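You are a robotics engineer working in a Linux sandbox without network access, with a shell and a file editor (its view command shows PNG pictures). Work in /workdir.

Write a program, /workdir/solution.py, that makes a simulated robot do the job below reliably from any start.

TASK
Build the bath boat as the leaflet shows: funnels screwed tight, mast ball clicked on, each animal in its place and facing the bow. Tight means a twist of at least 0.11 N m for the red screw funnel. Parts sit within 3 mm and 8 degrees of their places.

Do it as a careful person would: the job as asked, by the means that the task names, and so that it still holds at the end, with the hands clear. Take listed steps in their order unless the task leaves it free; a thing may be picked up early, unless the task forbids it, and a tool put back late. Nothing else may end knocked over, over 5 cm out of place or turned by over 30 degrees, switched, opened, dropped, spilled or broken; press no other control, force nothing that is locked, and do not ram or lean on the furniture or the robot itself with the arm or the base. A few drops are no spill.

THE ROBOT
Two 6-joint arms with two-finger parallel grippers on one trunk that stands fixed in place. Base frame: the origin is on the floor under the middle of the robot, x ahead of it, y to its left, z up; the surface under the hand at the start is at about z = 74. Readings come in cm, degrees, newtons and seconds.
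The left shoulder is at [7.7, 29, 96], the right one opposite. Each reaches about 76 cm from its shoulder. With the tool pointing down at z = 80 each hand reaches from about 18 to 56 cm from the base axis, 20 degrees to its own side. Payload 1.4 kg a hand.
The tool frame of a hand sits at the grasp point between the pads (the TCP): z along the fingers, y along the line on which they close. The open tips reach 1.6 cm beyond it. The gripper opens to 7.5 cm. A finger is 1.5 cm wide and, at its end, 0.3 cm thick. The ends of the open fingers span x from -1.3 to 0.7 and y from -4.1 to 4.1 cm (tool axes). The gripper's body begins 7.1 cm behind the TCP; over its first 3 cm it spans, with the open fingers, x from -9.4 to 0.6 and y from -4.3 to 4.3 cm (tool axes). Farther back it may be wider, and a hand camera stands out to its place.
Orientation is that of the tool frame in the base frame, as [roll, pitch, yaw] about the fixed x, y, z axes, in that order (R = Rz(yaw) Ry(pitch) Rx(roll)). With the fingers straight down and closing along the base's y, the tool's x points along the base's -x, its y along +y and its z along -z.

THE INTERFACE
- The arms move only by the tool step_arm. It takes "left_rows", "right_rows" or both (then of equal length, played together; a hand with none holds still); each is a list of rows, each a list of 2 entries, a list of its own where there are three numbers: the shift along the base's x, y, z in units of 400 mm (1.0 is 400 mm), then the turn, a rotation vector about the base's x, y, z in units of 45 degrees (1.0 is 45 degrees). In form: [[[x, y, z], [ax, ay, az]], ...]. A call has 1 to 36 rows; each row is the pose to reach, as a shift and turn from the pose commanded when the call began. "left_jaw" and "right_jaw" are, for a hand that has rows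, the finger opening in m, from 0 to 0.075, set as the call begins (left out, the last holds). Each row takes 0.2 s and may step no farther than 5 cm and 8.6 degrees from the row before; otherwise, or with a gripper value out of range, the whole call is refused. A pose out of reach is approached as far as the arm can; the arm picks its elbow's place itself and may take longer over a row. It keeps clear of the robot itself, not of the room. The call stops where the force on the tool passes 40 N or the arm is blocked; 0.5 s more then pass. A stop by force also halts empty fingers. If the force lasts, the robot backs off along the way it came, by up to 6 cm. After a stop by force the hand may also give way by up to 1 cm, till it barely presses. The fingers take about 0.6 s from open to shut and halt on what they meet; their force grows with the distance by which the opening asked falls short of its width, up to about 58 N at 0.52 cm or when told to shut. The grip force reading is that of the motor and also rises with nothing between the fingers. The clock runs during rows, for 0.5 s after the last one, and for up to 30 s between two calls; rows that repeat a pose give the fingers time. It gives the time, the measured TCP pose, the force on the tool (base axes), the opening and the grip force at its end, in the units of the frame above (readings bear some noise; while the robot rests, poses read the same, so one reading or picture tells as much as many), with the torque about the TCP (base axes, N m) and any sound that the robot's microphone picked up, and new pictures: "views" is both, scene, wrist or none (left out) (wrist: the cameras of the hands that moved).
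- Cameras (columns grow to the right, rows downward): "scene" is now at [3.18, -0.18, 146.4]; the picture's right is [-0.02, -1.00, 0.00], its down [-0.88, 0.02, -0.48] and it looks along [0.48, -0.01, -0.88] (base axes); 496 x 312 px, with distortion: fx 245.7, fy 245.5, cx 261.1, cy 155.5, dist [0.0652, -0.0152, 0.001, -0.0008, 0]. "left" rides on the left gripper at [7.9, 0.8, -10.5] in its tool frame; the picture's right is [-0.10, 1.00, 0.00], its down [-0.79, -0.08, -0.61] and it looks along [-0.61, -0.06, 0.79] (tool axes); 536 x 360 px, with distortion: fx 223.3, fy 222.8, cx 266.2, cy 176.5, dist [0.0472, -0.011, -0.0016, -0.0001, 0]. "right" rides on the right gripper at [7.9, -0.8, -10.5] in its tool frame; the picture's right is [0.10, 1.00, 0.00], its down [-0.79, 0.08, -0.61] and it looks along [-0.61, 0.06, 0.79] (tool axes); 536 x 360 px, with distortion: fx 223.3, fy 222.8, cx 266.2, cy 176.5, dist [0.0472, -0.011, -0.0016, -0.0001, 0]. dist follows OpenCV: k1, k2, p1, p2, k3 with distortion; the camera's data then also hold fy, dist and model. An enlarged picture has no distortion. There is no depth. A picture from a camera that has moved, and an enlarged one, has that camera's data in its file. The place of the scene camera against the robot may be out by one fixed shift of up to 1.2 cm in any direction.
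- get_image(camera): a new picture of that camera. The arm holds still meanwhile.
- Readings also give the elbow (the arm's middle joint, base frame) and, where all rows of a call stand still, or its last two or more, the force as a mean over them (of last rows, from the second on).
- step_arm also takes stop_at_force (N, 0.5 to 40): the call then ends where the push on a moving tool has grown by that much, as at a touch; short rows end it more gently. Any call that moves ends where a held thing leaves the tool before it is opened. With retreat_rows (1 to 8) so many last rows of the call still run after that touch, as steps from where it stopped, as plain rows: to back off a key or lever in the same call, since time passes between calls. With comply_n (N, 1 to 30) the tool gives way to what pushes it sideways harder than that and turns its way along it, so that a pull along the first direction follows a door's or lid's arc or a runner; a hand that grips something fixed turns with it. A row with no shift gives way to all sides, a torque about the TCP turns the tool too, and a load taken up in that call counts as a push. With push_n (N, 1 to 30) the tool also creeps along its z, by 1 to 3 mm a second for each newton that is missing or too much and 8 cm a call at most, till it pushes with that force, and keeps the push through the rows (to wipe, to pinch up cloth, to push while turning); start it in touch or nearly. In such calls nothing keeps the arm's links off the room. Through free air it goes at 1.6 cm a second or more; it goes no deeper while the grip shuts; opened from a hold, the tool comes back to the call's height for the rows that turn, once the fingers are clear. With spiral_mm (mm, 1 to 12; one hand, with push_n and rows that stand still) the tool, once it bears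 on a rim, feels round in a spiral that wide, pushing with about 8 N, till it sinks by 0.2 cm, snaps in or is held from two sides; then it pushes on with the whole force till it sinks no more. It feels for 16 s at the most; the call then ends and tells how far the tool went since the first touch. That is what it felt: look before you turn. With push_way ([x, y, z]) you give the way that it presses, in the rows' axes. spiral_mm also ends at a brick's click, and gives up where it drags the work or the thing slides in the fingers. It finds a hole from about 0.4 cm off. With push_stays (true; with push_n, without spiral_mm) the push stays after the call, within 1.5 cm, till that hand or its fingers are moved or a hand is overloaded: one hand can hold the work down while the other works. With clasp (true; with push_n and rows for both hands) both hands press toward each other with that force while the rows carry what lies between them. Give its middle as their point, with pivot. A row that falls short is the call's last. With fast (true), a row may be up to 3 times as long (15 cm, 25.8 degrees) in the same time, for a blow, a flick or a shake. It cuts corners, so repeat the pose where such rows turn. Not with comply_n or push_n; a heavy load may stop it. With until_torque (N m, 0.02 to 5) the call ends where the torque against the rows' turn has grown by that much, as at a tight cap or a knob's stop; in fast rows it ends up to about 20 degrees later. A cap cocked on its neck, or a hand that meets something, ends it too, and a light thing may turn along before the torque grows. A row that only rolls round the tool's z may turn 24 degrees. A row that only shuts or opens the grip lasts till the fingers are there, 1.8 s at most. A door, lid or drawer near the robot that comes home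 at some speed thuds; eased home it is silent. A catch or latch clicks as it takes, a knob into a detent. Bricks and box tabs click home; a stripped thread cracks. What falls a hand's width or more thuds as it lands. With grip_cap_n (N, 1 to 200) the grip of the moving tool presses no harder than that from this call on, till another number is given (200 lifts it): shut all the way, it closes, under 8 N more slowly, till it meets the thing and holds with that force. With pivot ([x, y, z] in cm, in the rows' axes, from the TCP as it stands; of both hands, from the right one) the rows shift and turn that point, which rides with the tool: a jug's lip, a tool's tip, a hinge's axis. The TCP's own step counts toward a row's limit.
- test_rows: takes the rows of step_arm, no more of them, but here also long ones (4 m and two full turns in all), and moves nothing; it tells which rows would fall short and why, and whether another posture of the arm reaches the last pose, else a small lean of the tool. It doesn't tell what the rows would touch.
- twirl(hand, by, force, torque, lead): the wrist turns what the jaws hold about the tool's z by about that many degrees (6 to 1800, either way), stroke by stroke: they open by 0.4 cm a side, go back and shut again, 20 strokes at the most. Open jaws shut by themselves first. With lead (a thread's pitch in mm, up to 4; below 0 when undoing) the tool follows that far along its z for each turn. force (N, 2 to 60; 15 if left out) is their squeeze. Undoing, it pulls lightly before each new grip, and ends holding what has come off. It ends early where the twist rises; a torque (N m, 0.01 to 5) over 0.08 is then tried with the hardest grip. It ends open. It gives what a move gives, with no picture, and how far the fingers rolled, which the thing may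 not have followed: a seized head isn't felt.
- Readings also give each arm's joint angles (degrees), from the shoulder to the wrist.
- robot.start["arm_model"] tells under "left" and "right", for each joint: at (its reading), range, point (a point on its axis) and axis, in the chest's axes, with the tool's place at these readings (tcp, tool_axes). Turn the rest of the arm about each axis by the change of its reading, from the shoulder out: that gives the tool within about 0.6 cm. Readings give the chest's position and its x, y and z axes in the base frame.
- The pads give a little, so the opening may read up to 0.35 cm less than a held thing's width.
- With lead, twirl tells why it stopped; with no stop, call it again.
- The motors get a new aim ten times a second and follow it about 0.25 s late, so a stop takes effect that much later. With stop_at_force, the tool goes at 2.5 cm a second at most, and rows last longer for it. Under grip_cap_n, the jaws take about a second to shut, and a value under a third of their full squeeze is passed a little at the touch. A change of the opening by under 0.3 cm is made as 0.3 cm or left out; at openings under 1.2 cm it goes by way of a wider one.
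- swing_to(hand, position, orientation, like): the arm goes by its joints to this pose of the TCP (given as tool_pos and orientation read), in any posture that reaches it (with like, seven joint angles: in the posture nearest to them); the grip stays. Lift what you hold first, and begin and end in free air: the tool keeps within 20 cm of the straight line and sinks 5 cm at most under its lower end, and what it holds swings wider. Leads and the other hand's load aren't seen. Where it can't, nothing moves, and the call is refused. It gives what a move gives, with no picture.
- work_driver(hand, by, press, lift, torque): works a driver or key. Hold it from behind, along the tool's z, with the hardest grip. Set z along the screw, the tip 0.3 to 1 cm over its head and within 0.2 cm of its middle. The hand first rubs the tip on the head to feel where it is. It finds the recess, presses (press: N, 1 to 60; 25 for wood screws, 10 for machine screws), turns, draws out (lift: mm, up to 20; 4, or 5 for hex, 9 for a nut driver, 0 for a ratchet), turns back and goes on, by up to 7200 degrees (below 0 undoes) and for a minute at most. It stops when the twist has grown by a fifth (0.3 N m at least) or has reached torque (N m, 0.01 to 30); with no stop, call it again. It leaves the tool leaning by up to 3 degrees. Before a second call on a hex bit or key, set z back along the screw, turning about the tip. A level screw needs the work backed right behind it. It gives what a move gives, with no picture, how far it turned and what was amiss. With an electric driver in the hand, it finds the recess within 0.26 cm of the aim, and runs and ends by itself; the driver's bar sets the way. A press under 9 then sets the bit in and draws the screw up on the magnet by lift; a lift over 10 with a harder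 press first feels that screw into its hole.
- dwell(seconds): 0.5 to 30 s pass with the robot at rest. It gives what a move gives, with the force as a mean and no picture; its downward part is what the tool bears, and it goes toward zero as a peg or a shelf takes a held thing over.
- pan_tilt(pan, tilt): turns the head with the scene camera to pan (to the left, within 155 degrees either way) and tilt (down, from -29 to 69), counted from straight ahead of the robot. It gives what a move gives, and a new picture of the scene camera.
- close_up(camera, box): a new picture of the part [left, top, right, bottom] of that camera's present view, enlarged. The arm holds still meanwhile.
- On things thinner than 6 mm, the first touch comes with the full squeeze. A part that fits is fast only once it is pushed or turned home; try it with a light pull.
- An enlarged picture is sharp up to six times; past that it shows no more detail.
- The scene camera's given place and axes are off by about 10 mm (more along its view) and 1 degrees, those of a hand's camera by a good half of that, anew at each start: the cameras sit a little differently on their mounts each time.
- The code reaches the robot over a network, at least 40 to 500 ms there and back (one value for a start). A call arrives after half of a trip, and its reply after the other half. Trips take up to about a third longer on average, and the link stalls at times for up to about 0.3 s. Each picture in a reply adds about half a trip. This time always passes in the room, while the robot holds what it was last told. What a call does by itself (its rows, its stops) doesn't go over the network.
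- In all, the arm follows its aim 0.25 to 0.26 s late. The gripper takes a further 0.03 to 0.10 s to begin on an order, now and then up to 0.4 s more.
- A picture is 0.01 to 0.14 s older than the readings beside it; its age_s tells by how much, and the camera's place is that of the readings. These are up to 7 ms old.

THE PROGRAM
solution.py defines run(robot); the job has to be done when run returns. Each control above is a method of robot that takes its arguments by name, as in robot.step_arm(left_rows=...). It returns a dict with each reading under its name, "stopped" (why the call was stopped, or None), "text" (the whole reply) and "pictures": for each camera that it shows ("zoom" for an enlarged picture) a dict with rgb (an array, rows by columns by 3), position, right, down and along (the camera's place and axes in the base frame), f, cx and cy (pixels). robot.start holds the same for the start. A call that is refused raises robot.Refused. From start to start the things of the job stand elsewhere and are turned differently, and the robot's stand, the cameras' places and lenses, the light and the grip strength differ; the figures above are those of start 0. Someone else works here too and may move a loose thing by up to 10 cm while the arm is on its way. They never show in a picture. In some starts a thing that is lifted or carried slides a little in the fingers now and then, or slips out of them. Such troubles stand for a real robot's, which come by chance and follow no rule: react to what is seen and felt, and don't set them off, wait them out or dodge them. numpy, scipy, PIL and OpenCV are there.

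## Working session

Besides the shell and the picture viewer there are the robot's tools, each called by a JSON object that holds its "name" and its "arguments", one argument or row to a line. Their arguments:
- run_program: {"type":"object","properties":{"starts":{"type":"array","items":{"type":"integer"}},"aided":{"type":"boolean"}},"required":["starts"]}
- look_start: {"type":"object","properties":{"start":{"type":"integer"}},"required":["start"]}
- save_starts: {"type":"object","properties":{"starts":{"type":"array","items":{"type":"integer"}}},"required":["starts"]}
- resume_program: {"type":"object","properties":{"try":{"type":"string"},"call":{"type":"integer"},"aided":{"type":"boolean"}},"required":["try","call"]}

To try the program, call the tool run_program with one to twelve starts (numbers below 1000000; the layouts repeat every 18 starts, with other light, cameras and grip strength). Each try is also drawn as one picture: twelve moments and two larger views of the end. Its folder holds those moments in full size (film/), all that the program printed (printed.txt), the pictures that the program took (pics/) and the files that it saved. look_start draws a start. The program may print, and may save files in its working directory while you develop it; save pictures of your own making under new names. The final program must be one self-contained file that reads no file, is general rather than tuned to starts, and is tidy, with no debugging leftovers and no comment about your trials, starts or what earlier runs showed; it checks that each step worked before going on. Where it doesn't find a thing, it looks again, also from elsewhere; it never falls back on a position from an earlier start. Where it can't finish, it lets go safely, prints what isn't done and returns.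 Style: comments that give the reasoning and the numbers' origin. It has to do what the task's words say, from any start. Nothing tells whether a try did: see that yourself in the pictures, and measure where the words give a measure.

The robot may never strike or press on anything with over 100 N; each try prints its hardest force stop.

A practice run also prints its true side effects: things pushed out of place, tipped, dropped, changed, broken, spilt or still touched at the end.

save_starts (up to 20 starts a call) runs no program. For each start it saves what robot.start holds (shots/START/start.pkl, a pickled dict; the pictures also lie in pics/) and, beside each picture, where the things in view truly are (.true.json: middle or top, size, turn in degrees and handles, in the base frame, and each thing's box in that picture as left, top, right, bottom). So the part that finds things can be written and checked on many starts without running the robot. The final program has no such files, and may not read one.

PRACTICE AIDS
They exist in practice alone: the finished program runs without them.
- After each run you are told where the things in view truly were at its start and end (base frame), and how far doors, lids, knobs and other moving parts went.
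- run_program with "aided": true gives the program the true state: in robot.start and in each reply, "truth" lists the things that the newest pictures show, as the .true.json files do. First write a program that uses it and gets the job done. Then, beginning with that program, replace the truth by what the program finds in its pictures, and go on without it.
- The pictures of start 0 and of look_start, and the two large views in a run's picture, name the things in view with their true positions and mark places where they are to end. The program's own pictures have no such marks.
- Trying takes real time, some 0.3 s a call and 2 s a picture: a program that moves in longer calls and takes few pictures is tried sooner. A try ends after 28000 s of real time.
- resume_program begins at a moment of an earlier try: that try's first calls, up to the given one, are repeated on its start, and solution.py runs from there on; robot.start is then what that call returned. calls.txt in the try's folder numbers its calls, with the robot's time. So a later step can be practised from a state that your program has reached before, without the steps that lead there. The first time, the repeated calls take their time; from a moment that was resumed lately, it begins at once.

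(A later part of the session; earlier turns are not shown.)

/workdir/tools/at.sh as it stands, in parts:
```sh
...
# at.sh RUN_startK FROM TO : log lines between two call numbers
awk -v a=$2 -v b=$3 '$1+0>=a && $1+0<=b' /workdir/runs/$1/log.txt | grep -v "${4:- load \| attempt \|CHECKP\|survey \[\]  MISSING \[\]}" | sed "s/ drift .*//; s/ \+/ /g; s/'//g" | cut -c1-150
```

```bash
cd /workdir && grep -h " try funnel\| measure funnel" runs/03[56]_*/log.txt | sed "s/ drift .*//; s/ \+/ /g; s/'//g" | awk '/try/{t=$0; next} {if(t!=""){print t " ||" $0; t=""}}' | sed 's/entry.*||/||/' | cut -c1-150 | awk '{print}' | head -150
```

```text
 429 612 try funnel 0 [ 0.01 -0.01 1.2 ] 0.34 0.00 || 433 612 measure funnel [0. 0. 1.24] 0.21 0.00 [0.90, 0.69, 0.78]
 647 1048 try funnel 0 [-0.05 -0.06 1.23] 0.34 0.00 || 651 1048 measure funnel [0.04 0.03 1.29] 0.34 0.00 [0.89, 0.67, 0.75]
 439 598 try funnel 0 [ 0.08 -0.02 1.22] 0.23 0.00 || 443 598 measure funnel [0.03 0.01 1.23] 0.17 0.00 [0.93, 0.62, 0.71]
 660 1023 try funnel 0 [-0.04 -0.05 1.34] 0.42 0.00 || 664 1023 measure funnel [0.03 0.01 1.33] 0.23 0.00 [0.83, 0.62, 0.83]
 466 657 try funnel 0 [0.03 0. 1.17] 0.29 0.00 || 470 657 measure funnel [0.01 0.01 1.23] 0.36 0.00 [0.92, 0.67, 0.80]
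 685 1090 try funnel 0 [-0.01 0.05 1.21] 0.01 0.00 || 689 1090 measure funnel [-0. 0.01 1.26] 0.30 0.00 [0.90, 0.78, 0.77]
 448 635 try funnel 0 [ 0.04 -0.02 1.39] 0.44 0.00 || 450 635 measure funnel [ 0.1 -0.04 1.42] 0.64 0.00 [0.60, 0.89, 0.90]
 451 639 try funnel 1 [-0.1 0.04 1.43] 0.23 0.00 || 453 639 measure funnel [ 0.09 -0.05 1.41] 0.69 0.00 [0.59, 0.95, 0.90]
 454 642 try funnel 2 [-0.08 -0.11 1.39] 0.14 0.00 || 456 642 measure funnel [ 0.11 -0.05 1.41] 0.56 0.00 [0.58, 0.82, 0.90]
 457 646 try funnel 3 [-0.01 0.08 1.39] 0.18 0.00 || 459 646 measure funnel [ 0.1 -0.03 1.41] 0.55 0.00 [0.57, 0.83, 0.90]
 460 649 try funnel 4 [-0.17 0.05 1.4 ] 0.02 0.00 || 462 649 measure funnel [ 0.1 -0.06 1.41] 0.60 0.00 [0.55, 0.99, 0.90]
 463 653 try funnel 5 [-0.12 -0.03 1.42] 0.12 0.00 || 465 653 measure funnel [ 0.1 -0.05 1.42] 0.65 0.00 [0.55, 0.94, 0.89]
 466 656 try funnel 6 [-0.26 0.25 1.41] 0.25 0.00 || 468 656 measure funnel [ 0.12 -0.03 1.41] 0.55 0.00 [0.57, 0.88, 0.91]
 469 660 try funnel 7 [-0.18 0.22 1.41] 0.06 0.00 || 471 660 measure funnel [ 0.1 -0.03 1.42] 0.60 0.00 [0.52, 0.93, 0.88]
 472 664 try funnel 8 [-0.17 0.15 1.41] 0.14 0.00 || 474 664 measure funnel [ 0.12 -0.02 1.42] 0.59 0.00 [0.54, 0.73, 0.88]
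 475 667 try funnel 9 [-0.45 0.12 1.42] 0.31 0.00 || 477 667 measure funnel [ 0.12 -0.02 1.43] 0.66 0.00 [0.54, 0.84, 0.90]
 478 671 try funnel 10 [-0.49 -0.04 1.42] 0.42 0.00 || 480 671 measure funnel [ 0.12 -0.02 1.43] 0.61 0.00 [0.52, 0.88, 0.88]
 481 675 try funnel 11 [-0.48 0.13 1.45] 0.41 0.00 || 483 675 measure funnel [ 0.12 -0.02 1.42] 0.59 0.00 [0.54, 0.88, 0.89]
 532 758 try funnel 0 [-0.02 0. 1.2 ] 0.14 0.00 || 536 758 measure funnel [-0.03 -0.01 1.25] 0.11 0.00 [0.80, 0.72, 0.81]
 733 1176 try funnel 0 [-0.01 -0. 1.18] 0.41 0.00 || 737 1176 measure funnel [0.02 0.02 1.28] 0.00 0.00 [0.78, 0.81, 0.75]
 516 726 try funnel 0 [ 0.03 -0.06 1.21] 0.30 0.00 || 520 726 measure funnel [ 0.03 -0.02 1.28] 0.46 0.00 [0.89, 0.75, 0.90]
 697 1079 try funnel 0 [0.01 0.09 1.19] 0.27 0.00 || 701 1079 measure funnel [-0.02 0.01 1.27] 0.18 0.00 [0.89, 0.59, 0.82]
 607 1013 try funnel 0 [ 0.01 -0.07 1.18] 0.30 0.00 || 611 1013 measure funnel [0.02 0. 1.24] 0.37 0.00 [0.87, 0.75, 0.82]
 799 1435 try funnel 0 [0.05 0.02 1.14] 0.14 0.00 || 803 1435 measure funnel [-0.01 0.02 1.3 ] 0.44 0.00 [0.76, 0.63, 0.84]
 433 665 try funnel 0 [-0.04 -0.04 1.18] 0.23 0.00 || 437 665 measure funnel [0.01 0. 1.25] 0.29 0.00 [0.87, 0.61, 0.86]
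 653 1106 try funnel 0 [ 0.15 -0.01 1.23] 0.42 0.00 || 657 1106 measure funnel [-0.02 -0. 1.28] 0.43 0.00 [0.94, 0.65, 0.75]
 576 887 try funnel 0 [0.1 0.09 1.18] 0.47 0.00 || 580 887 measure funnel [ 0.03 -0. 1.25] 0.48 0.00 [0.87, 0.58, 0.78]
 755 1262 try funnel 0 [-0. 0.01 1.19] 0.30 0.00 || 759 1262 measure funnel [-0.01 0. 1.28] 0.29 0.00 [0.90, 0.67, 0.76]
 406 600 try funnel 0 [ 0.07 -0.01 1.24] 0.25 0.00 || 410 600 measure funnel [0.02 0.01 1.23] 0.16 0.00 [0.89, 0.67, 0.72]
 586 960 try funnel 0 [ 0.02 -0.03 1.16] 0.28 0.00 || 590 960 measure funnel [-0.02 -0.02 1.23] 0.29 0.00 [0.91, 0.51, 0.89]
 461 662 try funnel 0 [0.02 0.01 1.18] 0.44 0.00 || 465 662 measure funnel [ 0.04 -0.01 1.24] 0.15 0.00 [0.88, 0.76, 0.73]
 651 1043 try funnel 0 [ 0.04 -0.08 1.38] 0.38 0.00 || 655 1043 measure funnel [0.04 0.03 1.36] 0.09 0.00 [0.81, 0.55, 0.76]
 428 602 try funnel 0 [ 0.03 -0. 1.21] 0.35 0.00 || 432 602 measure funnel [-0.02 0. 1.17] 0.07 0.00 [0.91, 0.68, 0.79]
 642 1030 try funnel 0 [-0.03 -0.1 1.18] 0.19 0.00 || 646 1030 measure funnel [-0. 0.01 1.22] 0.39 0.00 [0.87, 0.58, 0.87]
 434 615 try funnel 0 [0.03 0.04 1.22] 0.24 0.00 || 438 615 measure funnel [0.02 0.01 1.24] 0.14 0.00 [0.93, 0.69, 0.77]
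 656 1048 try funnel 0 [-0.01 0.01 1.23] 0.40 0.00 || 660 1048 measure funnel [0.01 0.02 1.3 ] 0.30 0.00 [0.86, 0.73, 0.86]
 548 762 try funnel 0 [0.08 0.03 1.21] 0.46 0.00 || 552 762 measure funnel [0.02 0.02 1.24] 0.31 0.00 [0.90, 0.71, 0.81]
 759 1184 try funnel 0 [0.01 0. 1.19] 0.19 0.00 || 763 1184 measure funnel [-0.01 0. 1.28] 0.38 0.00 [0.89, 0.68, 0.75]
 568 789 try funnel 0 [0.01 0.01 1.21] 0.50 0.00 || 572 789 measure funnel [0.1 0.05 1.27] 0.48 0.00 [0.81, 0.83, 0.86]
 573 793 try funnel 1 [-0.05 -0.1 1.26] 0.12 0.00 || 577 793 measure funnel [0.09 0.07 1.27] 0.17 0.00 [0.85, 0.84, 0.86]
 578 796 try funnel 2 [ 0.06 -0.04 1.28] 0.64 0.00 || 582 796 measure funnel [0.07 0.04 1.3 ] 0.67 0.00 [0.87, 0.75, 0.87]
 583 800 try funnel 3 [0.02 0.05 1.29] 0.55 0.00 || 587 800 measure funnel [ 0.09 -0.01 1.33] 1.97 0.00 [0.85, 0.66, 0.86]
 588 804 try funnel 4 [0.07 0.04 1.3 ] 0.80 0.00 || 592 804 measure funnel [0.08 0.05 1.3 ] 0.30 0.00 [0.88, 0.74, 0.86]
 593 808 try funnel 5 [0.11 0.04 1.31] 0.66 0.00 || 597 808 measure funnel [0.07 0.05 1.3 ] 0.48 0.00 [0.88, 0.73, 0.87]
 598 812 try funnel 6 [0.07 0.03 1.28] 0.53 0.00 || 602 812 measure funnel [0.09 0.04 1.29] 0.32 0.00 [0.85, 0.77, 0.88]
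 603 816 try funnel 7 [-0.02 0.04 1.37] 0.88 0.00 || 607 816 measure funnel [0.13 0.02 1.37] 3.23 0.00 [0.88, 0.72, 0.89]
 608 820 try funnel 8 [ 0.05 -0.01 1.33] 0.75 0.00 || 612 820 measure funnel [0.09 0.04 1.28] 0.47 0.00 [0.87, 0.73, 0.89]
 613 824 try funnel 9 [-0.39 -0.11 1.31] 0.35 0.00 || 617 824 measure funnel [0.11 0.03 1.26] 0.38 0.00 [0.88, 0.77, 0.87]
 618 828 try funnel 10 [-0.08 -0.05 1.23] 0.56 0.00 || 622 828 measure funnel [0.03 0.02 1.25] 0.34 0.00 [0.85, 0.72, 0.90]
 802 1208 try funnel 0 [0.02 0.08 1.17] 0.25 0.00 || 806 1208 measure funnel [0.01 0.02 1.26] 0.22 0.00 [0.80, 0.76, 0.80]
 436 612 try funnel 0 [ 0.02 -0.04 1.18] 0.27 0.00 || 440 612 measure funnel [ 0.01 -0.01 1.25] 0.55 0.00 [0.86, 0.64, 0.82]
 628 999 try funnel 0 [0.01 0.02 1.19] 0.10 0.00 || 632 999 measure funnel [ 0. -0. 1.28] 0.19 0.00 [0.91, 0.68, 0.79]
 438 732 try funnel 0 [-0.06 -0.03 1.28] 0.28 0.00 || 442 732 measure funnel [0.03 0.01 1.26] 0.57 0.00 [0.85, 0.57, 0.75]
 619 1134 try funnel 0 [0.05 0.05 1.2 ] 0.37 0.00 || 623 1134 measure funnel [0.02 0.03 1.29] 0.16 0.00 [0.87, 0.74, 0.83]
 786 1201 try funnel 0 [ 0.07 -0.09 1.19] 0.34 0.00 || 790 1201 measure funnel [ 0.06 -0.03 1.28] 0.44 0.00 [0.91, 0.63, 0.86]
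 978 1616 try funnel 0 [0.01 0.06 1.22] 0.36 0.00 || 982 1616 measure funnel [0.1 0.01 1.36] 0.11 0.00 [0.81, 0.55, 0.80]
 983 1620 try funnel 1 [-0.03 -0.16 1.34] 0.20 0.00 || 987 1620 measure funnel [0.06 0.03 1.35] 0.14 0.00 [0.83, 0.57, 0.81]
 431 660 try funnel 0 [ 0.16 -0. 1.23] 0.28 0.00 || 435 660 measure funnel [0.02 0.02 1.23] 0.23 0.00 [0.90, 0.68, 0.86]
 632 1073 try funnel 0 [ 0.05 -0.11 1.16] 0.34 0.00 || 636 1073 measure funnel [-0.02 0.03 1.21] 0.48 0.00 [0.87, 0.59, 0.85]
 444 657 try funnel 0 [0.06 0.01 1.25] 0.33 0.00 || 448 657 measure funnel [ 0.11 -0.05 1.29] 0.22 0.00 [0.88, 0.71, 0.80]
 449 661 try funnel 1 [-0.01 -0.06 1.29] 0.39 0.00 || 453 661 measure funnel [0.11 0. 1.31] 0.18 0.00 [0.88, 0.77, 0.86]
 454 665 try funnel 2 [ 0.06 -0.02 1.31] 0.30 0.00 || 458 665 measure funnel [ 0.11 -0.05 1.3 ] 0.16 0.00 [0.90, 0.65, 0.81]
 459 669 try funnel 3 [-0.02 -0.09 1.32] 0.34 0.00 || 463 669 measure funnel [ 0.16 -0.03 1.31] 0.33 0.00 [0.87, 0.66, 0.86]
 464 673 try funnel 4 [-0.09 -0.11 1.3 ] 0.32 0.00 || 468 673 measure funnel [-0.07 -0.1 1.31] 0.25 0.00 [0.87, 0.72, 0.85]
 469 677 try funnel 5 [-0.04 -0.03 1.36] 0.44 0.00 || 473 677 measure funnel [ 0.1 -0.03 1.32] 0.18 0.00 [0.86, 0.61, 0.86]
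 474 680 try funnel 6 [-0.1 0.19 1.38] 0.49 0.00 || 478 680 measure funnel [0.08 0.24 1.36] 0.48 0.00 [0.86, 0.76, 0.88]
 479 684 try funnel 7 [-0.1 -0.02 1.29] 0.52 0.00 || 483 684 measure funnel [ 0.09 -0.03 1.31] 0.14 0.00 [0.87, 0.77, 0.83]
 484 688 try funnel 8 [-0.11 -0.06 1.31] 0.26 0.00 || 488 688 measure funnel [ 0.12 -0.02 1.3 ] 0.22 0.00 [0.86, 0.72, 0.86]
 489 692 try funnel 9 [-0.37 0.07 1.49] 0.38 0.00 || 493 692 measure funnel [-0.36 0.08 1.47] 0.47 0.00 [0.86, 0.80, 0.87]
 494 696 try funnel 10 [-0.05 -0.1 1.33] 0.60 0.00 || 498 696 measure funnel [ 0.06 -0.01 1.29] 0.19 0.00 [0.86, 0.79, 0.85]
 684 1080 try funnel 0 [0.08 0.01 1.18] 0.18 0.00 || 688 1080 measure funnel [0.06 0.02 1.24] 0.27 0.00 [0.79, 0.87, 0.74]
 554 745 try funnel 0 [0.06 0.03 1.14] 0.19 0.00 || 558 745 measure funnel [-0. -0. 1.2] 0.37 0.00 [0.94, 0.66, 0.87]
 773 1200 try funnel 0 [0. 0.04 1.15] 0.21 0.00 || 777 1200 measure funnel [0.01 0. 1.25] 0.29 0.00 [0.92, 0.53, 0.79]
```

```bash
cd /workdir && grep -n "^class " src/[0-9]*.py; sed -n '/^class Part/,/^def /p' src/*_*.py | head -60; cat tools/ed.py
```

```text
src/20_mesh.py:33:class Shape:
src/30_linkage.py:14:class Linkage:
src/35_parts.py:60:class Kind:
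src/40_vision.py:18:class Frame:
src/40_vision.py:55:class Picture:
src/40_vision.py:139:class Outline:
src/40_vision.py:241:class Fit:
src/42_eyes.py:1:class Eye:
src/42_eyes.py:28:class Part(Frame):
src/42_eyes.py:136:class Plan:
src/45_arm.py:5:class Trouble(Exception):
src/45_arm.py:9:class Failure(Exception):
src/45_arm.py:13:class Stopped(Trouble):
src/45_arm.py:20:class Arm:
src/55_bench.py:8:class Bench:
src/60_planner.py:16:class Seat:
src/60_planner.py:76:class Planner(Bench):
src/65_watch.py:30:class Watcher(Planner):
src/67_search.py:27:class Seeker(Watcher):
src/70_handling.py:18:class Handler(Seeker):
src/80_job.py:11:class Builder(Handler):
class Part(Frame):
    """A part of the boat. known: its place has been seen. done: it sits on the boat."""

    def __init__(self, name, kind):
        super().__init__(np.eye(4), shape=kind.shape)
        self.name, self.kind, self.known, self.done = name, kind, False, False
        self.support = self.home = None   # what it goes on, and its seat there
        self.slack = False   # a funnel that is on its thread, but not yet tight
        self.share = 0.0   # how well the head last saw its colours where it stands

    def attach(self, parent):
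        self.local, self.parent = self.T if parent is None else inverse(parent.T) @ self.T, parent

    def points(self):
        return apply(self.T, self.kind.points)

    def doubt(self):
        """It is to be looked for anew, with less trust in what is seen here from afar."""
        self.attach(None)
        self.known = False
        self.kind.doubted.append(self.T[:2, 3].copy())


def on_table(shift, turn):
def sub(f,a,b):
    f='/workdir/src/'+f; s=open(f).read(); assert s.count(a)>=1,(f,a); open(f,'w').write(s.replace(a,b))
def cut(f,a,b,new):
    f='/workdir/src/'+f; s=open(f).read(); i=s.index(a); k=s.index(b,i) if b else len(s); open(f,'w').write(s[:i]+new+s[k:])
```

```bash
cd /workdir && for s in 50 64; do echo "## $s"; grep -n "TROUBLE\|head\|=====" runs/036_start$s/log.txt | head -12 | cut -c1-220; ls runs/036_start$s/fits | grep head; done; grep -h " head " runs/03[3-6]_*/log.txt | awk '{print $(NF-1), $NF}' | tr '\n' ';'
```

```text
## 50
1:   0    0 ===== 0 setup
2:   7    9 survey [('hull', array([56.4,  3.8])), ('deck', array([40.9,  7.3]))]  MISSING ['wheel', 'ballast', 'cabin', 'roof', 'funnel', 'mast', 'buoy', 'pennant', 'ball', 'fox body', 'fox head', 'lion body', 'lion hea
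3:  39    9 survey [] buoy 0.57; lion head 0.66; buoy 0.56 MISSING []
17:  97  137 head [0. 0. 0.] [0. 0. 0.] 0.01 0.93
18:  97  137 TROUBLE the deck or the hull has been moved
19: 102  138 survey [('hull', array([56.4,  3.8])), ('deck', array([43., 15.]))]  MISSING ['wheel', 'ballast', 'cabin', 'roof', 'funnel', 'mast', 'buoy', 'pennant', 'ball', 'fox body', 'fox head', 'lion body', 'lion head
20: 134  138 survey [] buoy 0.55; lion head 0.64; buoy 0.49 MISSING []
30: 192  265 head [0. 0. 0.] [0. 0. 0.] 0.96 0.93
31: 194  265 survey []  MISSING ['wheel', 'ballast', 'cabin', 'roof', 'funnel', 'mast', 'buoy', 'pennant', 'ball', 'fox body', 'fox head', 'lion body', 'lion head', 'giraffe body', 'giraffe head', 'funnel', 'buoy']
32: 227  265 survey [] buoy 0.62; lion head 0.67; buoy 0.61 MISSING []
34: 227  265 ===== 1 hull
46: 260  348 ===== 2 wheel
0097_head.jpg
0192_head.jpg
## 64
1:   0    0 ===== 0 setup
2:   7    9 survey [('hull', array([ 63.7, -10.2])), ('deck', array([31.8, -1.7]))] hull 0.41; deck 0.50 MISSING ['wheel', 'ballast', 'cabin', 'roof', 'funnel', 'mast', 'buoy', 'pennant', 'ball', 'fox body', 'fox head', 
18:  97  144 head [0. 0. 0.] [0. 0. 0.] 0.88 0.34
19:  97  144 TROUBLE the deck or the hull has been moved
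20: 102  145 survey [('deck', array([31.9, -1.7]))] hull 0.27; deck 0.50 MISSING ['wheel', 'ballast', 'cabin', 'roof', 'funnel', 'mast', 'buoy', 'pennant', 'ball', 'fox body', 'fox head', 'lion body', 'lion head', 'giraf
21: 134  145 survey [] wheel 0.67; cabin 0.51; roof 0.30; mast 0.62; buoy 0.55; lion head 0.69; buoy 0.55 MISSING ['roof']
38: 192  278 head [0. 0. 0.] [0. 0. 0.] 0.88 0.06
39: 192  278 TROUBLE the deck or the hull has been moved
40: 197  280 survey [('hull', array([64.6, -9.8])), ('deck', array([31.8, -1.7]))] hull 0.37; deck 0.54 MISSING ['wheel', 'ballast', 'cabin', 'roof', 'funnel', 'mast', 'buoy', 'pennant', 'ball', 'fox body', 'fox head', '
41: 228  280 survey [] wheel 0.02; cabin 0.52; roof 0.26; mast 0.62; buoy 0.60; fox head 0.68; lion head 0.64; buoy 0.50 MISSING ['wheel', 'roof']
49: 286  411 head [0. 0. 0.] [0. 0. 0.] 0.85 0.68
50: 288  411 survey []  MISSING ['wheel', 'ballast', 'cabin', 'roof', 'funnel', 'mast', 'buoy', 'pennant', 'ball', 'fox body', 'fox head', 'lion body', 'lion head', 'giraffe body', 'giraffe head', 'funnel', 'buoy']
0097_head.jpg
0192_head.jpg
0286_head.jpg
MISSING [];0.90 0.94;MISSING [];0.95 0.94;MISSING [];0.95 0.95;MISSING [];0.96 0.92;MISSING [];0.96 0.94;MISSING [];MISSING [];0.97 0.94;MISSING ['funnel'];MISSING [];0.95 0.94;MISSING [];0.95 0.93;MISSING [];0.94 0.94;0.97 0.95;-4 -13];0.97 0.93;0.96 0.95;MISSING [];0.96 0.94;MISSING [];0.96 0.94;0.97 0.94;MISSING [];0.95 0.93;MISSING [];MISSING [];0.97 0.93;-5 -13];MISSING [];0.97 0.94;MISSING [];0.92 0.94;MISSING [];-0.7] 0.00;-0.02 -0.09];-31. -40.];-0.6 1.6];-1.3 3.6];-1.2 3.3];-0.8 3.3];-1.8 3.2];-1. ];-41.2 4.5];-0. -11.];0.7 16.3];-0.6 1.6];inf 2.02;2. ];0.7 2.4];0.5 2.3];0.8 2.4];0.7 2.4];26.1 1.8];-27.5 -3.4];0.7 1.8];0.7 2.7];2. ];-0.88 0.67;-0.5] 0.01;0.1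 ];0. -71.];0.1 -0.4];0.3 -0.4];0.1 -0.4];0.2 0.1];0.2 0.1];0.2 0.1];0.2 0.1];0.2 0.1];0.2 0.1];-0.02 0.12];0. -0.1];-0.04 0.14];[0. 0.];-0.1 0.2];-0.01 0.04];0.78 0.19;y-95.5 l0.0;0.65 0.77;-0.1] 0.00;-0.12 -0.19];3. -50.];0.4 1.1];0. 0.2];-0.03 -0.06];0.2 0.3];0.6 0.5];0.5 0.6];0.3 0.6];0.5 0.5];0.2 0.3];-0.06 -0.07];0.2 0.1];0.3 0.3];0.5 0.4];0.5 0.2];0.2 0.2];0.2 0.1];-0.04 -0.12];[0. 0.];-0.3 -0.2];-0.6 -0.2];-0.8 -0.2];-0.8 -0.3];-0.9 -0.3];-0.3 -0.2];-0.05 -0.13];0.11 -0.14;y-95.1 l0.0;y-95.0 l0.0;y-95.0 l0.0;-0.28 0.63;0.4] 0.00;-0.08 -0.07];1. 3.];-0.7 -0.4];1. -0.3];0.1 0.06];0. ];0.07 0.05];[0. 0.];-0.2 -0.2];0.07 -0.07];[-0. 0.];-0.3 0.2];0.08 -0.06];0.14 0.29;y-96.0 l0.0;0.89 0.87;y-96.2 l0.0;0.22 0.80;y-95.9 l0.0;y-95.9 l0.0;y-95.9 l0.0;y-95.9 l0.0;y-96.0 l0.0;y-96.0 l0.0;y-96.0 l0.0;-0.43 0.64;y-96.2 l0.0;1.38 0.79;0.96 0.93;-1.1] 0.01;0.11 0.14];-35. -39.];0.7 1.3];1.6 2.6];1.1 2.5];12.8 2.5];1.2 2.8];14.6 1.3];-32.2 -0.6];-0.2 -8.5];1.8 9.4];0.7 1.3];inf 2.34;0.2 0.8];0.3 1.4];-0.4 1.3];14.9 2.1];-0.7 1.5];0. ];-26.6 0.9];1.5 -2.3];1.6 9.6];0.2 0.8];-2.74 0.68;1.2] 0.02;-0.01 -0.05];0. -53.];0.5 -0.2];0. -0.];0.1 -0.1];0. -0.2];0. -0.];0.1 -0.2];23.2 0.5];-20.2 5.3];0.1 -0.3];-0. 0.2];0. -0.];0.14 0.03];0. ];-0. ];0. -0.];-0. 0.1];-0. ];13.1 0.3];-19.3 5.1];0.1 -0.3];-0.1 0.5];0. ];0.2 0.05];[0. 0.];0. ];0. ];0.1 -0.1];0. ];0. ];0.1 -0.1];-19.5 5.4];0.1 -0.2];0. 0.2];0. ];0.15 -0.03];0.22 -0.05;y-96.0 l0.0;-0.71 0.79;-0.1] 0.00;-0.06 0.11];3. -50.];0.5 0.2];0.1 0.6];0.2 0.6];0.3 0.5];0.2 0.7];-0.1 0.8];2.8 0.4];-30.8 -2.2];0.2 0.1];0. 0.9];0.1 0.6];-0.11 0.04];0. -0.1];0.1 -0.1];0.1 -0.2];0.2 -0.2];-0. ];0. -0.1];-0.13 0.04];0.1 -0.1];-0.1 -0.1];-0.1 0.2];-0.1 -0.2];0. ];9.1 -1.9];-30.5 4.3];0.1 -0.5];-0. 0.4];0.1 -0.1];-0.13 0.01];[0. 0.];0. -0.2];0.1 -0.2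];0.9 -0.8];0.2 -0.2];-0.3 -0.1];14.5 -1.6];-29.4 3.7];-0. -0.4];-0. ];0. -0.2];-0.13 -0.01];[-0. 0.];-0.1 0.3];-0.1 0.5];0.6 0.6];-0.1 0.3];-0.2 0.2];20.2 -3.1];-27.4 -0.4];-0.1 -0.1];-0.1 0.8];-0.1 0.3];-0.14 -0.06];0.36 0.08;y-97.1 l0.0;y-97.1 l0.0;y-97.1 l0.0;-0.77 0.56;0.5] 0.00;-0.01 -0.04];0. -11.];0.1 2.3];-0.9 1.8];-1.2 1.8];-1.3 1.8];-1. 1.7];-1.4 1.8];-0.9 1.8];0.06 0.06];0.3 0.2];0.06 0.03];[0. 0.];0.2 -0.1];0.06 -0.01];0.67 -0.06;y-96.7 l0.0;0.16 0.80;y-96.3 l0.0;1.30 0.74;y-96.2 l0.0;y-96.1 l0.0;y-96.1 l0.0;y-96.1 l0.0;y-96.1 l0.0;y-96.2 l0.0;y-96.2 l0.0;2.08 0.66;y-96.2 l0.0;0.25 0.79;MISSING [];0.95 0.93;MISSING [];0.96 0.94;MISSING [];-0.9] 0.00;-0.07 -0.27];0.04 0.27];0.12 0.05];9. 81.];0. ];0.1 0.3];-0.28 0.02];-0. 0.1];-0.36 -0.06];[0. 0.];0.1 -0.1];-0.42 -0.16];0.23 -0.20;y-93.6 l0.0;-0.08 0.73;-0.6] 0.00;-0. ];-13. 24.];0.2 -0.1];0.5 -0.1];-12.5 0.9];0.6 -0.1];-13.9 -0.4];-0. ];-22.1 1.8];0.4 -0.4];-10.2 9.2];0.2 -0.1];inf 2.71;0.3 0.2];3. ];-0.3 2.2];0.4 1.4];-3.5 2.7];1. 0.5];-13.9 5.4];0.3 -4.8];-1.9 2.2];3. ];3.10 0.47;0.2] 0.00;-0.03 -0.09];10. 69.];0.1 1.1];-0.5 1.4];0.2 1.2];0.5 1.2];-0.3 1.3];0.1 1.1];0.4 -0.2];0.8 -0.1];0.8 -0.1];0.9 -0.1];-0. ];8.8 -1.3];-27.5 5.9];0.8 -0.5];1. 0.6];0.4 -0.2];-0.18 -0.05];0. ];0. ];0. ];0.5 0.1];0. ];0. ];-0.2 -0.11];0.2 0.3];0.4 0.6];0.4 0.6];0.5 0.6];0.3 0.5];0.2 0.3];-0.23 -0.14];[0. 0.];-0. 0.2];-0.2 0.5];-0.2 0.5];-0.1 0.5];-0.3 0.5];-0. 0.2];-0.27 -0.17];0.15 -0.24;y-94.6 l0.0;y-94.5 l0.0;y-94.5 l0.0;1.69 0.56;-3.12] 0.00;of reach;3.07] 0.00;of reach;-0.1] 0.01;0.01 0.14];-2. -0.];-0.5 3.1];-0.5 3.1];-0.4 3.2];-0.4 3.1];-0.5 3.1];1. ];-0.5 3.1];3. ];-0.3 3.3];-0.5 3.1];inf 6.00;1.1 0.2];1.4 0.2];1.4 0.3];1.4 0.3];1.3 0.2];1.1 0.2];0.39 0.81;-0.2] 0.01;-0.05 0.02];-3. -9.];-0.3 -0.2];-0.4 -0.2];0.02 0.21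];0.1 -0.1];0.7 -0.1];1. -0.1];2.9 0.4];-0.6 -0.4];0.1 -0.1];0.04 0.17];[0. 0.];0.1 0.2];-0.04 0.06];[-0. 0.];-0.3 0.2];-0.8 1.2];-15.3 -0.7];-0.3 1.1];-1. 1.2];47.5 -0.1];-50.4 -7.5];-0.1 -13.8];-0.6 2.3];-0.3 0.2];0.04 0.02];0. -0.];0.3 -0.3];0.3 -0.6];1.1 -0.5];0.5 -0.6];0.3 -0.5];43.2 0.1];-43.6 -6.3];-17. ];3.5 6.5];0.3 -0.3];0.22 0.07];[0.02 0.02];-0.2 0.1];0.2 0.03];0.39 -0.07;y-94.1 l0.0;-0.52 0.80;y-94.0 l0.0;0.18 0.79;y-94.5 l0.0;y-94.4 l0.0;y-94.4 l0.0;y-94.5 l0.0;y-94.4 l0.0;y-94.4 l0.0;y-94.4 l0.0;2.20 0.67;y-96.5 l0.0;0.62 0.81;0.91 0.92;MISSING [];0.7] 0.01;0.15 0.08];-2. -2.];0.7 0.2];0.4 0.2];0.5 0.3];0.7 0.4];0.5 0.2];0.4 0.2];0.1 -0.27];0. 0.2];-0. 0.4];-0. 0.4];0.1 0.4];-0.1 0.4];0. 0.2];0.11 -0.34];[0. 0.];-0. 0.1];-0.1 0.1];0.6 0.1];0.4 0.1];-0. 0.1];0.14 -0.41];0.24 -0.23;y-91.5 l0.0;-0.44 0.75;-0.2] 0.00;0.07 0.17];10. 2.];0. ];-0.1 -0.2];-0.1 -0.1];-0.1 -0.3];-0. -0.2];-1.3 -0.4];52.4 -11.7];7. ];-3.1 -4.7];-0. ];-0.1 -0.2];-0.08 -0.04];0. 0.2];-0.1 0.3];-0.1 0.3];0. 0.4];-0.5 -0.1];45. -10.8];-29.1 4.2];-0.1 0.1];-0.2 0.3];0. 0.2];-0.07 -0.07];[0. 0.];0. 0.1];-1.4 -0.5];0.2 0.2];0.3 0.3];-7. 3.7];26.5 -0.7];-26. 6.4];-0. -0.2];0.1 0.2];0. 0.1];-0.05 -0.14];0.57 0.26;y-93.6 l0.0;y-93.6 l0.0;y-93.6 l0.0;1.43 0.64;0.5] 0.00;-0.01 -0.68];-0.02 -0.24];0.01 0.11];-9. -20.];0.2 0.3];inf 4.46;0.1 0.1];0.62 0.71;-0.5] 0.01;-0.07 0.05];-1. -27.];0.9 0.6];-2.2 -0.2];-1.7 -0.3];-0.8 -0.2];-0.01 -0.06];-0. ];0. ];1.2 0.1];-0. ];-0. -0.16];-0.1 0.2];-0.6 0.2];-0.5 0.2];-0.9 0.1];-0.1 0.2];0.01 -0.19];0. ];-0.2 ];[0. 0.];0.4 0.1];0.03 -0.34];0.96 -0.80;y-92.9 l0.0;0.31 0.82;y-93.1 l0.0;-0.89 0.78;y-92.4 l0.0;y-92.4 l0.0;y-92.3 l0.0;y-92.3 l0.0;y-92.3 l0.0;y-92.3 l0.0;y-92.3 l0.0;-1.01 0.66;y-92.3 l0.0;-0.40 0.78;0.83 0.89;0.6] 0.01;-0.01 -0.04];2. 9.];1. -0.1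];0.2 -0.2];-0.14 0.08];-0.3 -0.1];-0.27 -0.02];0. 0.2];-0.22 -0.08];[0. 0.];0. ];-0.26 -0.11];0.31 -0.15;y-90.9 l0.0;y-90.9 l0.0;y-90.9 l0.0;-0.25 0.68;-0.6] 0.00;0.03 -0.26];0. -1.];-0.5 -0.2];-0.7 0.3];-0.9 0.5];1.1 -0.6];-14.9 -5.4];-0.7 0.5];-22.9 6.8];-1.4 -1.4];-0.5 0.8];-0.5 -0.2];inf 3.28;-0. ];0. 0.1];-0. 0.1];-0. 0.2];0.3 -0.4];3.3 0.1];-13.6 2.7];0.3 -0.3];-0.4 0.5];-0. ];0.70 0.64;0.3] 0.00;-0. ];-0. 80.];0.1 0.4];-0.2 0.4];0.3 0.2];0.1 0.3];-0.2 0.4];0.1 0.4];0.2 0.3];0.3 0.6];0.3 0.4];0.9 0.5];0.1 0.4];1.8 0.9];-24. 1.1];0. ];0.3 0.7];0.2 0.3];-0.08 -0.05];0.3 -0.1];1.1 0.2];0. ];1.2 0.1];-0. ];-2. ];-24.2 -0.2];0.6 -0.2];1.1 0.3];0.3 -0.1];-0.09 -0.09];[0. 0.];0. ];0.2 0.1];0.3 -0.1];-0. ];-0.1 -0.1];21. -1.6];-12.6 2.5];0. -0.3];0.2 0.2];0.3 -0.1];-0.06 -0.11];0.22 -0.00;y-93.4 l0.0;y-94.0 l0.0;y-94.0 l0.0;0.72 0.58;-0.6] 0.00;-0.01 -0.04];3. 14.];0.1 4.6];0.9 0.6];1.4 0.6];1.8 0.5];1.2 0.6];0.6 0.6];0.9 0.6];0.08 0.07];0.4 0.3];0.6 1.6];0.5 1.8];0.7 1.4];0.4 2.2];38.9 -1.6];-26.7 -2.8];0.8 -0.1];-2.7 9.2];0.4 0.3];0.13 -0.05];[0. 0.];-0.3 -0.2];-2. -1.4];-2.3 -1.4];-3.2 -1.1];-4.4 -1.3];-2. ];-31.7 -4.5];-3.1 -2.2];-4.3 20.9];-0.3 -0.2];0.13 -0.11];[-0. 0.];0. ];-3.4 0.1];-3.3 -0.4];-2.6 -0.4];-3.5 0.4];35.1 -0.8];-34.7 -4.9];-3.8 -2.8];-1.6 0.9];0. ];0.15 -0.16];0.35 -0.01;y-93.8 l0.0;0.67 0.72;y-94.2 l0.0;0.67 0.76;y-94.0 l0.0;y-94.0 l0.0;y-94.0 l0.0;y-94.0 l0.0;y-94.0 l0.0;y-94.0 l0.0;y-94.0 l0.0;1.34 0.57;y-95.0 l0.0;-0.76 0.78;MISSING [];0.97 0.92;-1.6] 0.00;0.01 0.14];1. -2.];-0.6 -0.2];-2.4 0.3];2.1 -0.3];20.6 -2.8];-3.6 0.3];22.1 -2.4];-44.9 -1.2];-2.3 -14.7];13. ];-0.6 -0.2];the fingers;-2.5] 0.00;-0.02 0.16];-13. -14.];0.4 0.1];0.3 -0.5];2. -0.1];18.1 -0.3];-0.1 -0.1];18.1 0.1];-41.3 1.2];0.8 -12.9];0.9 13.7];0.4 0.1];the fingers;-0.4] 0.00;0.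 -0.22];12. 8.];-0.5 -0.8];-1.8 1.7];20.5 -5.6];24.4 -3.7];-21.2 3.3];25.4 -3.3];-42. -0.5];14.9 -19.6];-0.1 13.4];-0.5 -0.8];inf 2.45;1.4 4.1];2.1 4.4];2.2 4.2];2.2 4.3];2.2 4.2];1. ];1.9 4.4];-0.1 -10.4];2.4 4.5];1.4 4.1];0.01 0.70;-0.2] 0.01;0.01 -0.16];0. -102.];-0.2 0.1];-0.5 0.5];-0.1 -0.1];-0.2 -0.1];-0.3 -0.2];-0.2 0.1];-0.5 0.3];-0. 0.08];0. 0.1];-0.05 0.02];-0. -0.1];-0.03 0.02];[0. 0.];-0.1 0.1];-0.2 0.3];-0.1 0.1];-0.01 0.01];0.40 0.32;y-98.8 l0.0;-0.82 0.75;0.3] 0.00;-0.03 0.17];-28. 109.];-0.2 -0.2];inf 3.77;0.1 -0.2];0.1 -0.2];0.2 -0.2];0.1 -0.2];0.1 -0.2];0.4 -0.4];-23.2 9.8];0. -0.2];-0.3 -0.2];0.1 -0.2];0.50 0.66;-0.1] 0.01;-0.03 0.06];13. 38.];-0.6 0.7];0.3 0.1];0.3 0.1];0.4 0.1];0.5 0.1];0.2 0.1];0.3 0.1];0.03 -0.11];0. ];0.3 -0.1];0.4 -0.2];0.4 -0.1];0.4 -0.1];0. ];0.03 -0.15];[0. 0.];0.1 0.1];0.1 0.3];0.1 0.3];-0.1 0.4];-0.1 0.4];14.9 0.5];-18.4 4.8];0.3 0.1];-0.2 0.7];0.1 0.1];-0.02 -0.26];0.25 0.00;y-98.6 l0.0;y-98.7 l0.0;y-98.8 l0.0;1.22 0.60;-0.2] 0.00;0. -0.29];-0.06 0.17];12. -96.];0.6 -1.7];0.1 -0.2];0.1 -0.4];0.06 -0.04];0.1 -0.1];0.08 -0.08];[0. 0.];0. ];-0. -0.12];0.27 -0.05;y-98.9 l0.0;-0.77 0.75;y-99.9 l0.0;0.44 0.76;y-99.2 l0.0;y-99.2 l0.0;y-99.2 l0.0;y-99.1 l0.0;y-99.2 l0.0;y-99.2 l0.0;y-99.2 l0.0;0.37 0.67;y-99.1 l0.0;0.08 0.77;MISSING ['roof'];0.88 0.48;was 0.81;-0.4] 0.01;0. ];6. -22.];0.7 0.2];-0.3 0.2];-0.3 0.3];-0. ];-0.4 0.2];-0.4 0.4];1.1 1.1];-20.9 3.1];-0.3 -0.1];-0.4 0.6];-0.3 0.2];0.08 0.01];0. 0.1];-0. 0.9];-0.1 0.7];1. ];1. ];6.1 0.4];-21.9 3.5];0. -0.2];-0. 1.5];0. 0.1];0.14 -0.03];[0. 0.];-0.1 0.2];-0.2 0.3];-0.1 0.4];-0.1 0.4];-16. 5.8];15.4 1.9];-29.6 4.7];-0.1 0.1];-0.2 1.1];-0.1 0.2];0.12 -0.08];0.43 -0.12;y-95.7 l0.0;0.04 0.73;1.9] 0.01;0.09 0.14];4. 107.];-0.3 0.8];-0.6 0.7];0.2 0.4];0.1 0.4];-0.9 0.7];0.1 0.5];-22.4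 -1.1];-0.5 0.5];0.7 6.1];-0.3 0.8];0.6 -0.1];0.7 -0.1];0.6 -0.5];0.9 -0.3];0.8 0.1];8.5 -1.5];-27.3 5.5];0.7 -0.7];0.9 0.3];0.6 -0.1];-0.02 -0.08];-0.2 0.2];-0.3 0.3];-0.4 0.6];-0.2 0.4];-0.6 -0.1];1.7 0.5];-28.3 5.5];-0.1 -0.3];-0.5 0.6];-0.2 0.2];0.07 -0.24];[0. 0.];0.1 -0.2];0.3 -0.5];0.1 -0.6];0.3 -0.3];0.3 -0.5];-5. ];-26. 6.3];0.1 -0.8];0.2 -0.2];0.1 -0.2];0.06 -0.31];[-0. 0.];0.1 0.2];0.2 0.4];0.2 0.2];0.3 0.3];0.1 0.4];22.3 0.3];-27.7 4.9];0.3 0.2];0.2 0.6];0.1 0.2];0.06 -0.39];0. -0.];0.2 0.2];0.4 0.3];0.3 0.1];0.3 0.3];0. 0.1];21.3 -2.2];-22.5 5.6];0.1 -0.3];0.1 0.6];0.2 0.2];0.06 -0.42];[0.02 0.02];-0. 0.2];-0.2 0.2];1.1 -0.7];-0.1 0.1];-0.4 0.4];27. -2.6];-26.2 3.7];-0.3 -0.6];-0.4 0.8];-0. 0.2];0.03 -0.45];[-0.04 -0.01];0.1 0.2];0.3 0.4];0.9 -0.2];0.4 0.3];0.2 0.4];23.1 -3.3];-26.2 6.3];0.5 -0.1];0. 0.7];0.1 0.2];-0.5 ];0.04 -0.03];-0. ];0.8 -0.2];0.9 -0.1];1.1 -0.1];-0. ];22.8 -4.8];-23. 4.3];0.7 -0.5];0.5 0.7];-0. ];-0.5 ];0.26 0.22;y-95.6 l0.0;y-95.5 l0.0;y-95.5 l0.0;0.48 0.63;-0.2] 0.00;0.07 0.12];-3. -19.];-0.4 -0.2];0.1 -0.4];0.08 0.03];0.4 0.2];0.07 -0.04];[0. 0.];-0.4 -0.3];0.12 -0.13];0.51 -0.03;y-96.2 l0.0;0.95 0.79;y-95.7 l0.0;-0.56 0.80;y-95.5 l0.0;y-95.5 l0.0;y-95.5 l0.0;y-95.4 l0.0;y-95.4 l0.0;y-95.3 l0.0;y-95.3 l0.0;-0.08 0.58;y-95.7 l0.0;0.32 0.78;MISSING [];0.92 0.88;MISSING [];1.2] 0.01;0.08 0.01];0. -32.];0.9 -7.5];-0.1 -0.4];-0.05 0.03];-0. 0.];-0.03 -0.04];[0. 0.];-0.3 0.3];-0.4 0.5];-0.3 0.3];-0.3 0.4];-0.4 0.6];-0.3 0.3];-0.1 ];0.33 0.13;y-89.0 l0.0;0.75 0.75;-0.3] 0.01;0.06 0.04];9. 6.];1.8 -0.9];4.1 0.6];-0.4 1.1];4.9 -0.1];0.4 0.7];-6. ];7. ];-5. ];-0.5 1.6];1.8 -0.9];inf 4.20;-0.5 0.4];-1.1 0.9];5. 1.3];8.6 1.5];-1.2 0.8];36.3 0.7];-25.7 4.7];-1.9 -0.1];-1.8 10.7];-0.5 0.4];0.49 0.62;1.] 0.01;0.01 -0.16];13. 44.];-0. 0.5];-0.1 0.3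];-0.2 0.4];-0.3 0.2];-0.1 0.4];-0.3 0.4];2. ];6. ];-0.1 0.1];-0.2 0.7];-0.1 0.3];0.01 -0.19];0. -0.];-0.2 -0.1];0. ];-0. -0.1];-0.1 -0.2];0. -0.];-0.02 -0.24];[0. 0.];-0. ];0.3 0.1];-0. ];0. ];-0. ];-0. ];-0.03 -0.28];0.24 0.19;y-89.4 l0.0;y-89.4 l0.0;y-89.5 l0.0;1.32 0.61;4.] 0.01;0. -0.29];4. 5.];0.3 -0.6];inf 6.91;0.8 -0.2];-0.67 0.84;0.] 0.01;0.01 -0.26];-9. -72.];0.2 0.3];0.7 -0.6];-2. ];1.1 -1.4];0.8 -0.8];0.9 -0.8];0.7 -0.6];0.1 ];-0.2 0.2];0. 0.04];[0. 0.];-0. ];0.3 2.1];0.6 2.1];2. ];-0. ];0.03 -0.11];0.12 0.25;y-89.4 l0.0;0.05 0.85;y-89.3 l0.0;-0.08 0.80;y-89.5 l0.0;y-89.5 l0.0;y-89.5 l0.0;y-89.5 l0.0;y-89.5 l0.0;y-89.5 l0.0;y-89.5 l0.0;1.21 0.66;y-89.2 l0.0;0.71 0.80;'buoy', 'buoy'];0.90 0.84;MISSING [];2.2] 0.00;-0.05 -0.09];6. 5.];-1.9 -4.4];-1.9 -9.1];-10.2 -4.3];-1.9 -9.2];-24. -3.4];50. 1.1];-42.7 -1.4];-0.7 -11.4];-4.5 -1.2];-1.9 -4.4];inf 1.22;2.7 -4.4];3.1 -5.6];2.9 -5.9];3.4 -5.5];2.6 -6.1];22. -4.8];-18.7 1.6];2.3 -7.8];4.4 0.8];2.7 -4.4];1.81 0.72;-0.2] 0.01;-0.1 ];1. -4.];0.3 -4.7];-0.2 -0.3];-0.06 0.14];-0.1 -0.1];-0.17 0.14];[0. 0.];-0. ];-0.17 0.03];0.23 -0.04;y-89.9 l0.0;0.06 0.75;1.9] 0.00;-0.1 ];12. -112.];0.6 -0.3];inf 2.72;-20.9 0.3];-0.1 -0.1];0.20 0.74;-0.2] 0.01;0.05 0.01];11. -11.];-0.1 0.4];-0. 0.1];-0.1 0.2];-0.2 0.4];-0.1 0.2];-0.3 0.3];-0. 0.1];-0.02 -0.03];0.2 0.1];0.5 0.2];0.4 0.2];0.4 0.2];0.3 0.3];0.2 0.1];-0.06 -0.06];[0. 0.];-0.2 -0.1];-0.3 -0.2];-0.2 -0.2];0. -0.1];-0.4 -0.1];18.2 -3.2];-28.9 3.9];-0.5 -0.3];-0.3 0.3];-0.2 -0.1];-0.08 -0.11];0.24 0.03;y-91.2 l0.0;y-91.2 l0.0;y-91.3 l0.0;-0.55 0.60;0.6] 0.00;-0.11 -0.17];12. -113.];-2. ];0.5 -9.8];-0.3 3.4];-13.2 -4.3];16.8 5.6];-35. -5.9];-1.4 9.9];-2. ];1.4 -6.2];0.11 0.07];0. -0.1];0.19 0.04];[0. 0.];0.1 -0.2];-0. ];0. ];-0.1 0.2];-2.5 3.8];0.1 -0.2];-0. ];0.34 0.08;y-91.1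 l0.0;0.10 0.70;y-91.0 l0.0;0.60 0.80;y-91.2 l0.0;y-91.2 l0.0;y-91.2 l0.0;y-91.3 l0.0;y-91.3 l0.0;y-91.3 l0.0;y-91.4 l0.0;0.29 0.57;y-91.2 l0.0;0.11 0.83;MISSING [];0.94 0.93;MISSING [];-0.3] 0.01;0.09 -0.04];-2. -29.];0.6 0.2];-0. ];-0.06 0.14];0. 0.1];-0.03 0.14];[0. 0.];0. ];-0.16 0.11];0.33 -0.11;y-89.4 l0.0;-0.32 0.80;-0.8] 0.00;0.17 0.18];5. 23.];-2. -1.3];-2.7 -1.3];-2.3 -0.9];-2.5 -1.3];-2.6 -1.3];-2. -1.3];inf 3.84;1.2 0.3];1.2 0.2];0.8 0.2];1.3 0.3];1.1 0.3];24.3 -3.2];-21.6 0.9];-0. ];1.1 0.4];1.2 0.3];-0.48 0.61;0.6] 0.01;-0.03 0.01];7. 84.];-0.5 0.2];-0.3 0.3];-0.1 0.4];-0.2 0.3];-0.5 0.4];0.1 0.2];-18.1 0.9];-0. ];-0.4 0.6];-0.5 0.2];1. 0.4];1.2 0.5];1.1 0.6];1.4 0.6];1.2 0.4];1. 0.4];-0.06 -0.08];-0.2 0.1];-0.4 0.1];0. ];-0.5 0.1];-0.5 0.1];-0.2 0.1];-0.05 -0.11];[0. 0.];0.2 0.1];0.4 0.3];0.5 0.3];0.5 0.3];0.4 0.4];0.2 0.1];-0.08 -0.16];0.24 -0.07;y-89.9 l0.0;y-89.9 l0.0;y-89.9 l0.0;0.84 0.65;0.1] 0.00;-0.03 0.09];-2. -27.];0.9 0.7];-0.3 -0.3];-0.5 -0.3];-0.6 -0.4];-0.3 -0.3];-0.5 -0.3];-0.3 -0.3];0.04 0.08];0. 0.2];-0.03 0.02];[0. 0.];-0. -0.1];0.1 -0.2];0.1 -0.2];0.1 -0.2];0. -0.2];-0. -0.1];-0.05 -0.01];0.64 -0.17;y-89.7 l0.0;0.42 0.76;y-89.1 l0.0;1.03 0.86;y-89.3 l0.0;0.66 0.75;y-89.0 l0.0;-0.55 0.79;0.96 0.95;-0.6] 0.00;-0.14 -0.02];-35. -39.];0.3 -0.1];0.4 3.2];-0.3 3.5];18.3 0.7];-0.6 3.4];19.1 1.6];-42.6 -2.7];1.8 -11.9];0.5 16.2];0.3 -0.1];inf 2.15;-0.8 2.1];-0.3 3.1];0.3 2.1];22.6 -0.9];-0.6 2.8];33.8 1.3];-34.6 -4.5];-3.1 -11.1];1. 4.8];-0.8 2.1];-3.24 0.42;0.2] 0.01;-0.05 0.03];1. -72.];-0.1 -2.2];0.3 -0.6];-0.11 0.19];0. -0.1];-0.15 0.15];-0.1 -0.1];-0.16 0.15];[0. 0.];-0.2 0.1];-0.07 0.15];[-0. 0.];-0.1 0.1];-0.1 0.1];-0.1 0.1];-0.1 0.1];-0.1 0.1];-0.13 0.13];0.59 0.19;y-94.5 l0.0;0.41 0.74;0.2] 0.00;0.02 0.09];3. -51.];0.4 1.4];0.2 0.4];0.1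 0.5];0.8 -0.8];0.4 0.5];0.1 0.5];18.4 0.4];-27.1 3.5];0. 0.2];0.2 1.3];0.2 0.4];-0.14 0.01];0.1 -0.2];0.4 -0.3];0.3 -0.2];0.5 -0.3];0.2 -0.3];0.1 -0.2];-0.15 -0.01];[0. 0.];0. ];-0.3 -0.1];-0.3 -0.1];-0. ];-0.4 -0.1];12.1 -0.4];-18.9 3.1];-0.3 -0.3];-0.5 0.4];0. ];-0.16 -0.07];0.11 0.33;y-95.5 l0.0;y-95.5 l0.0;y-95.5 l0.0;0.50 0.58;0.3] 0.00;-0.04 0.09];0. -11.];0.4 0.1];-0.1 -0.1];0.08 0.01];-0. ];0.1 -0.1];0.1 -0.1];0.3 -0.1];-0. -0.1];-0. ];0. ];-0. 0.1];-0.1 0.1];0. 0.2];-0. 0.1];0.16 -0.03];[0. 0.];-0. ];0.12 -0.07];[-0. 0.];0. ];-0. ];0.9 0.2];-0. ];0. ];-0.1 ];0.46 -0.30;y-94.6 l0.0;-0.51 0.79;y-93.5 l0.0;0.56 0.74;y-94.1 l0.0;y-94.1 l0.0;y-94.1 l0.0;y-94.1 l0.0;y-94.1 l0.0;y-94.2 l0.0;y-94.2 l0.0;-0.14 0.64;y-94.1 l0.0;0.03 0.78;MISSING [];0.94 0.93;MISSING [];MISSING [];0.01 0.93;MISSING [];0.96 0.93;MISSING [];0.91 0.94;MISSING [];0.82 0.88;0.88 0.34;MISSING ['roof'];0.88 0.06;['wheel', 'roof'];0.85 0.68;MISSING [];0.93 0.89;MISSING [];'buoy', 'buoy'];0.90 0.84;MISSING [];MISSING [];0.94 0.92;MISSING [];
```

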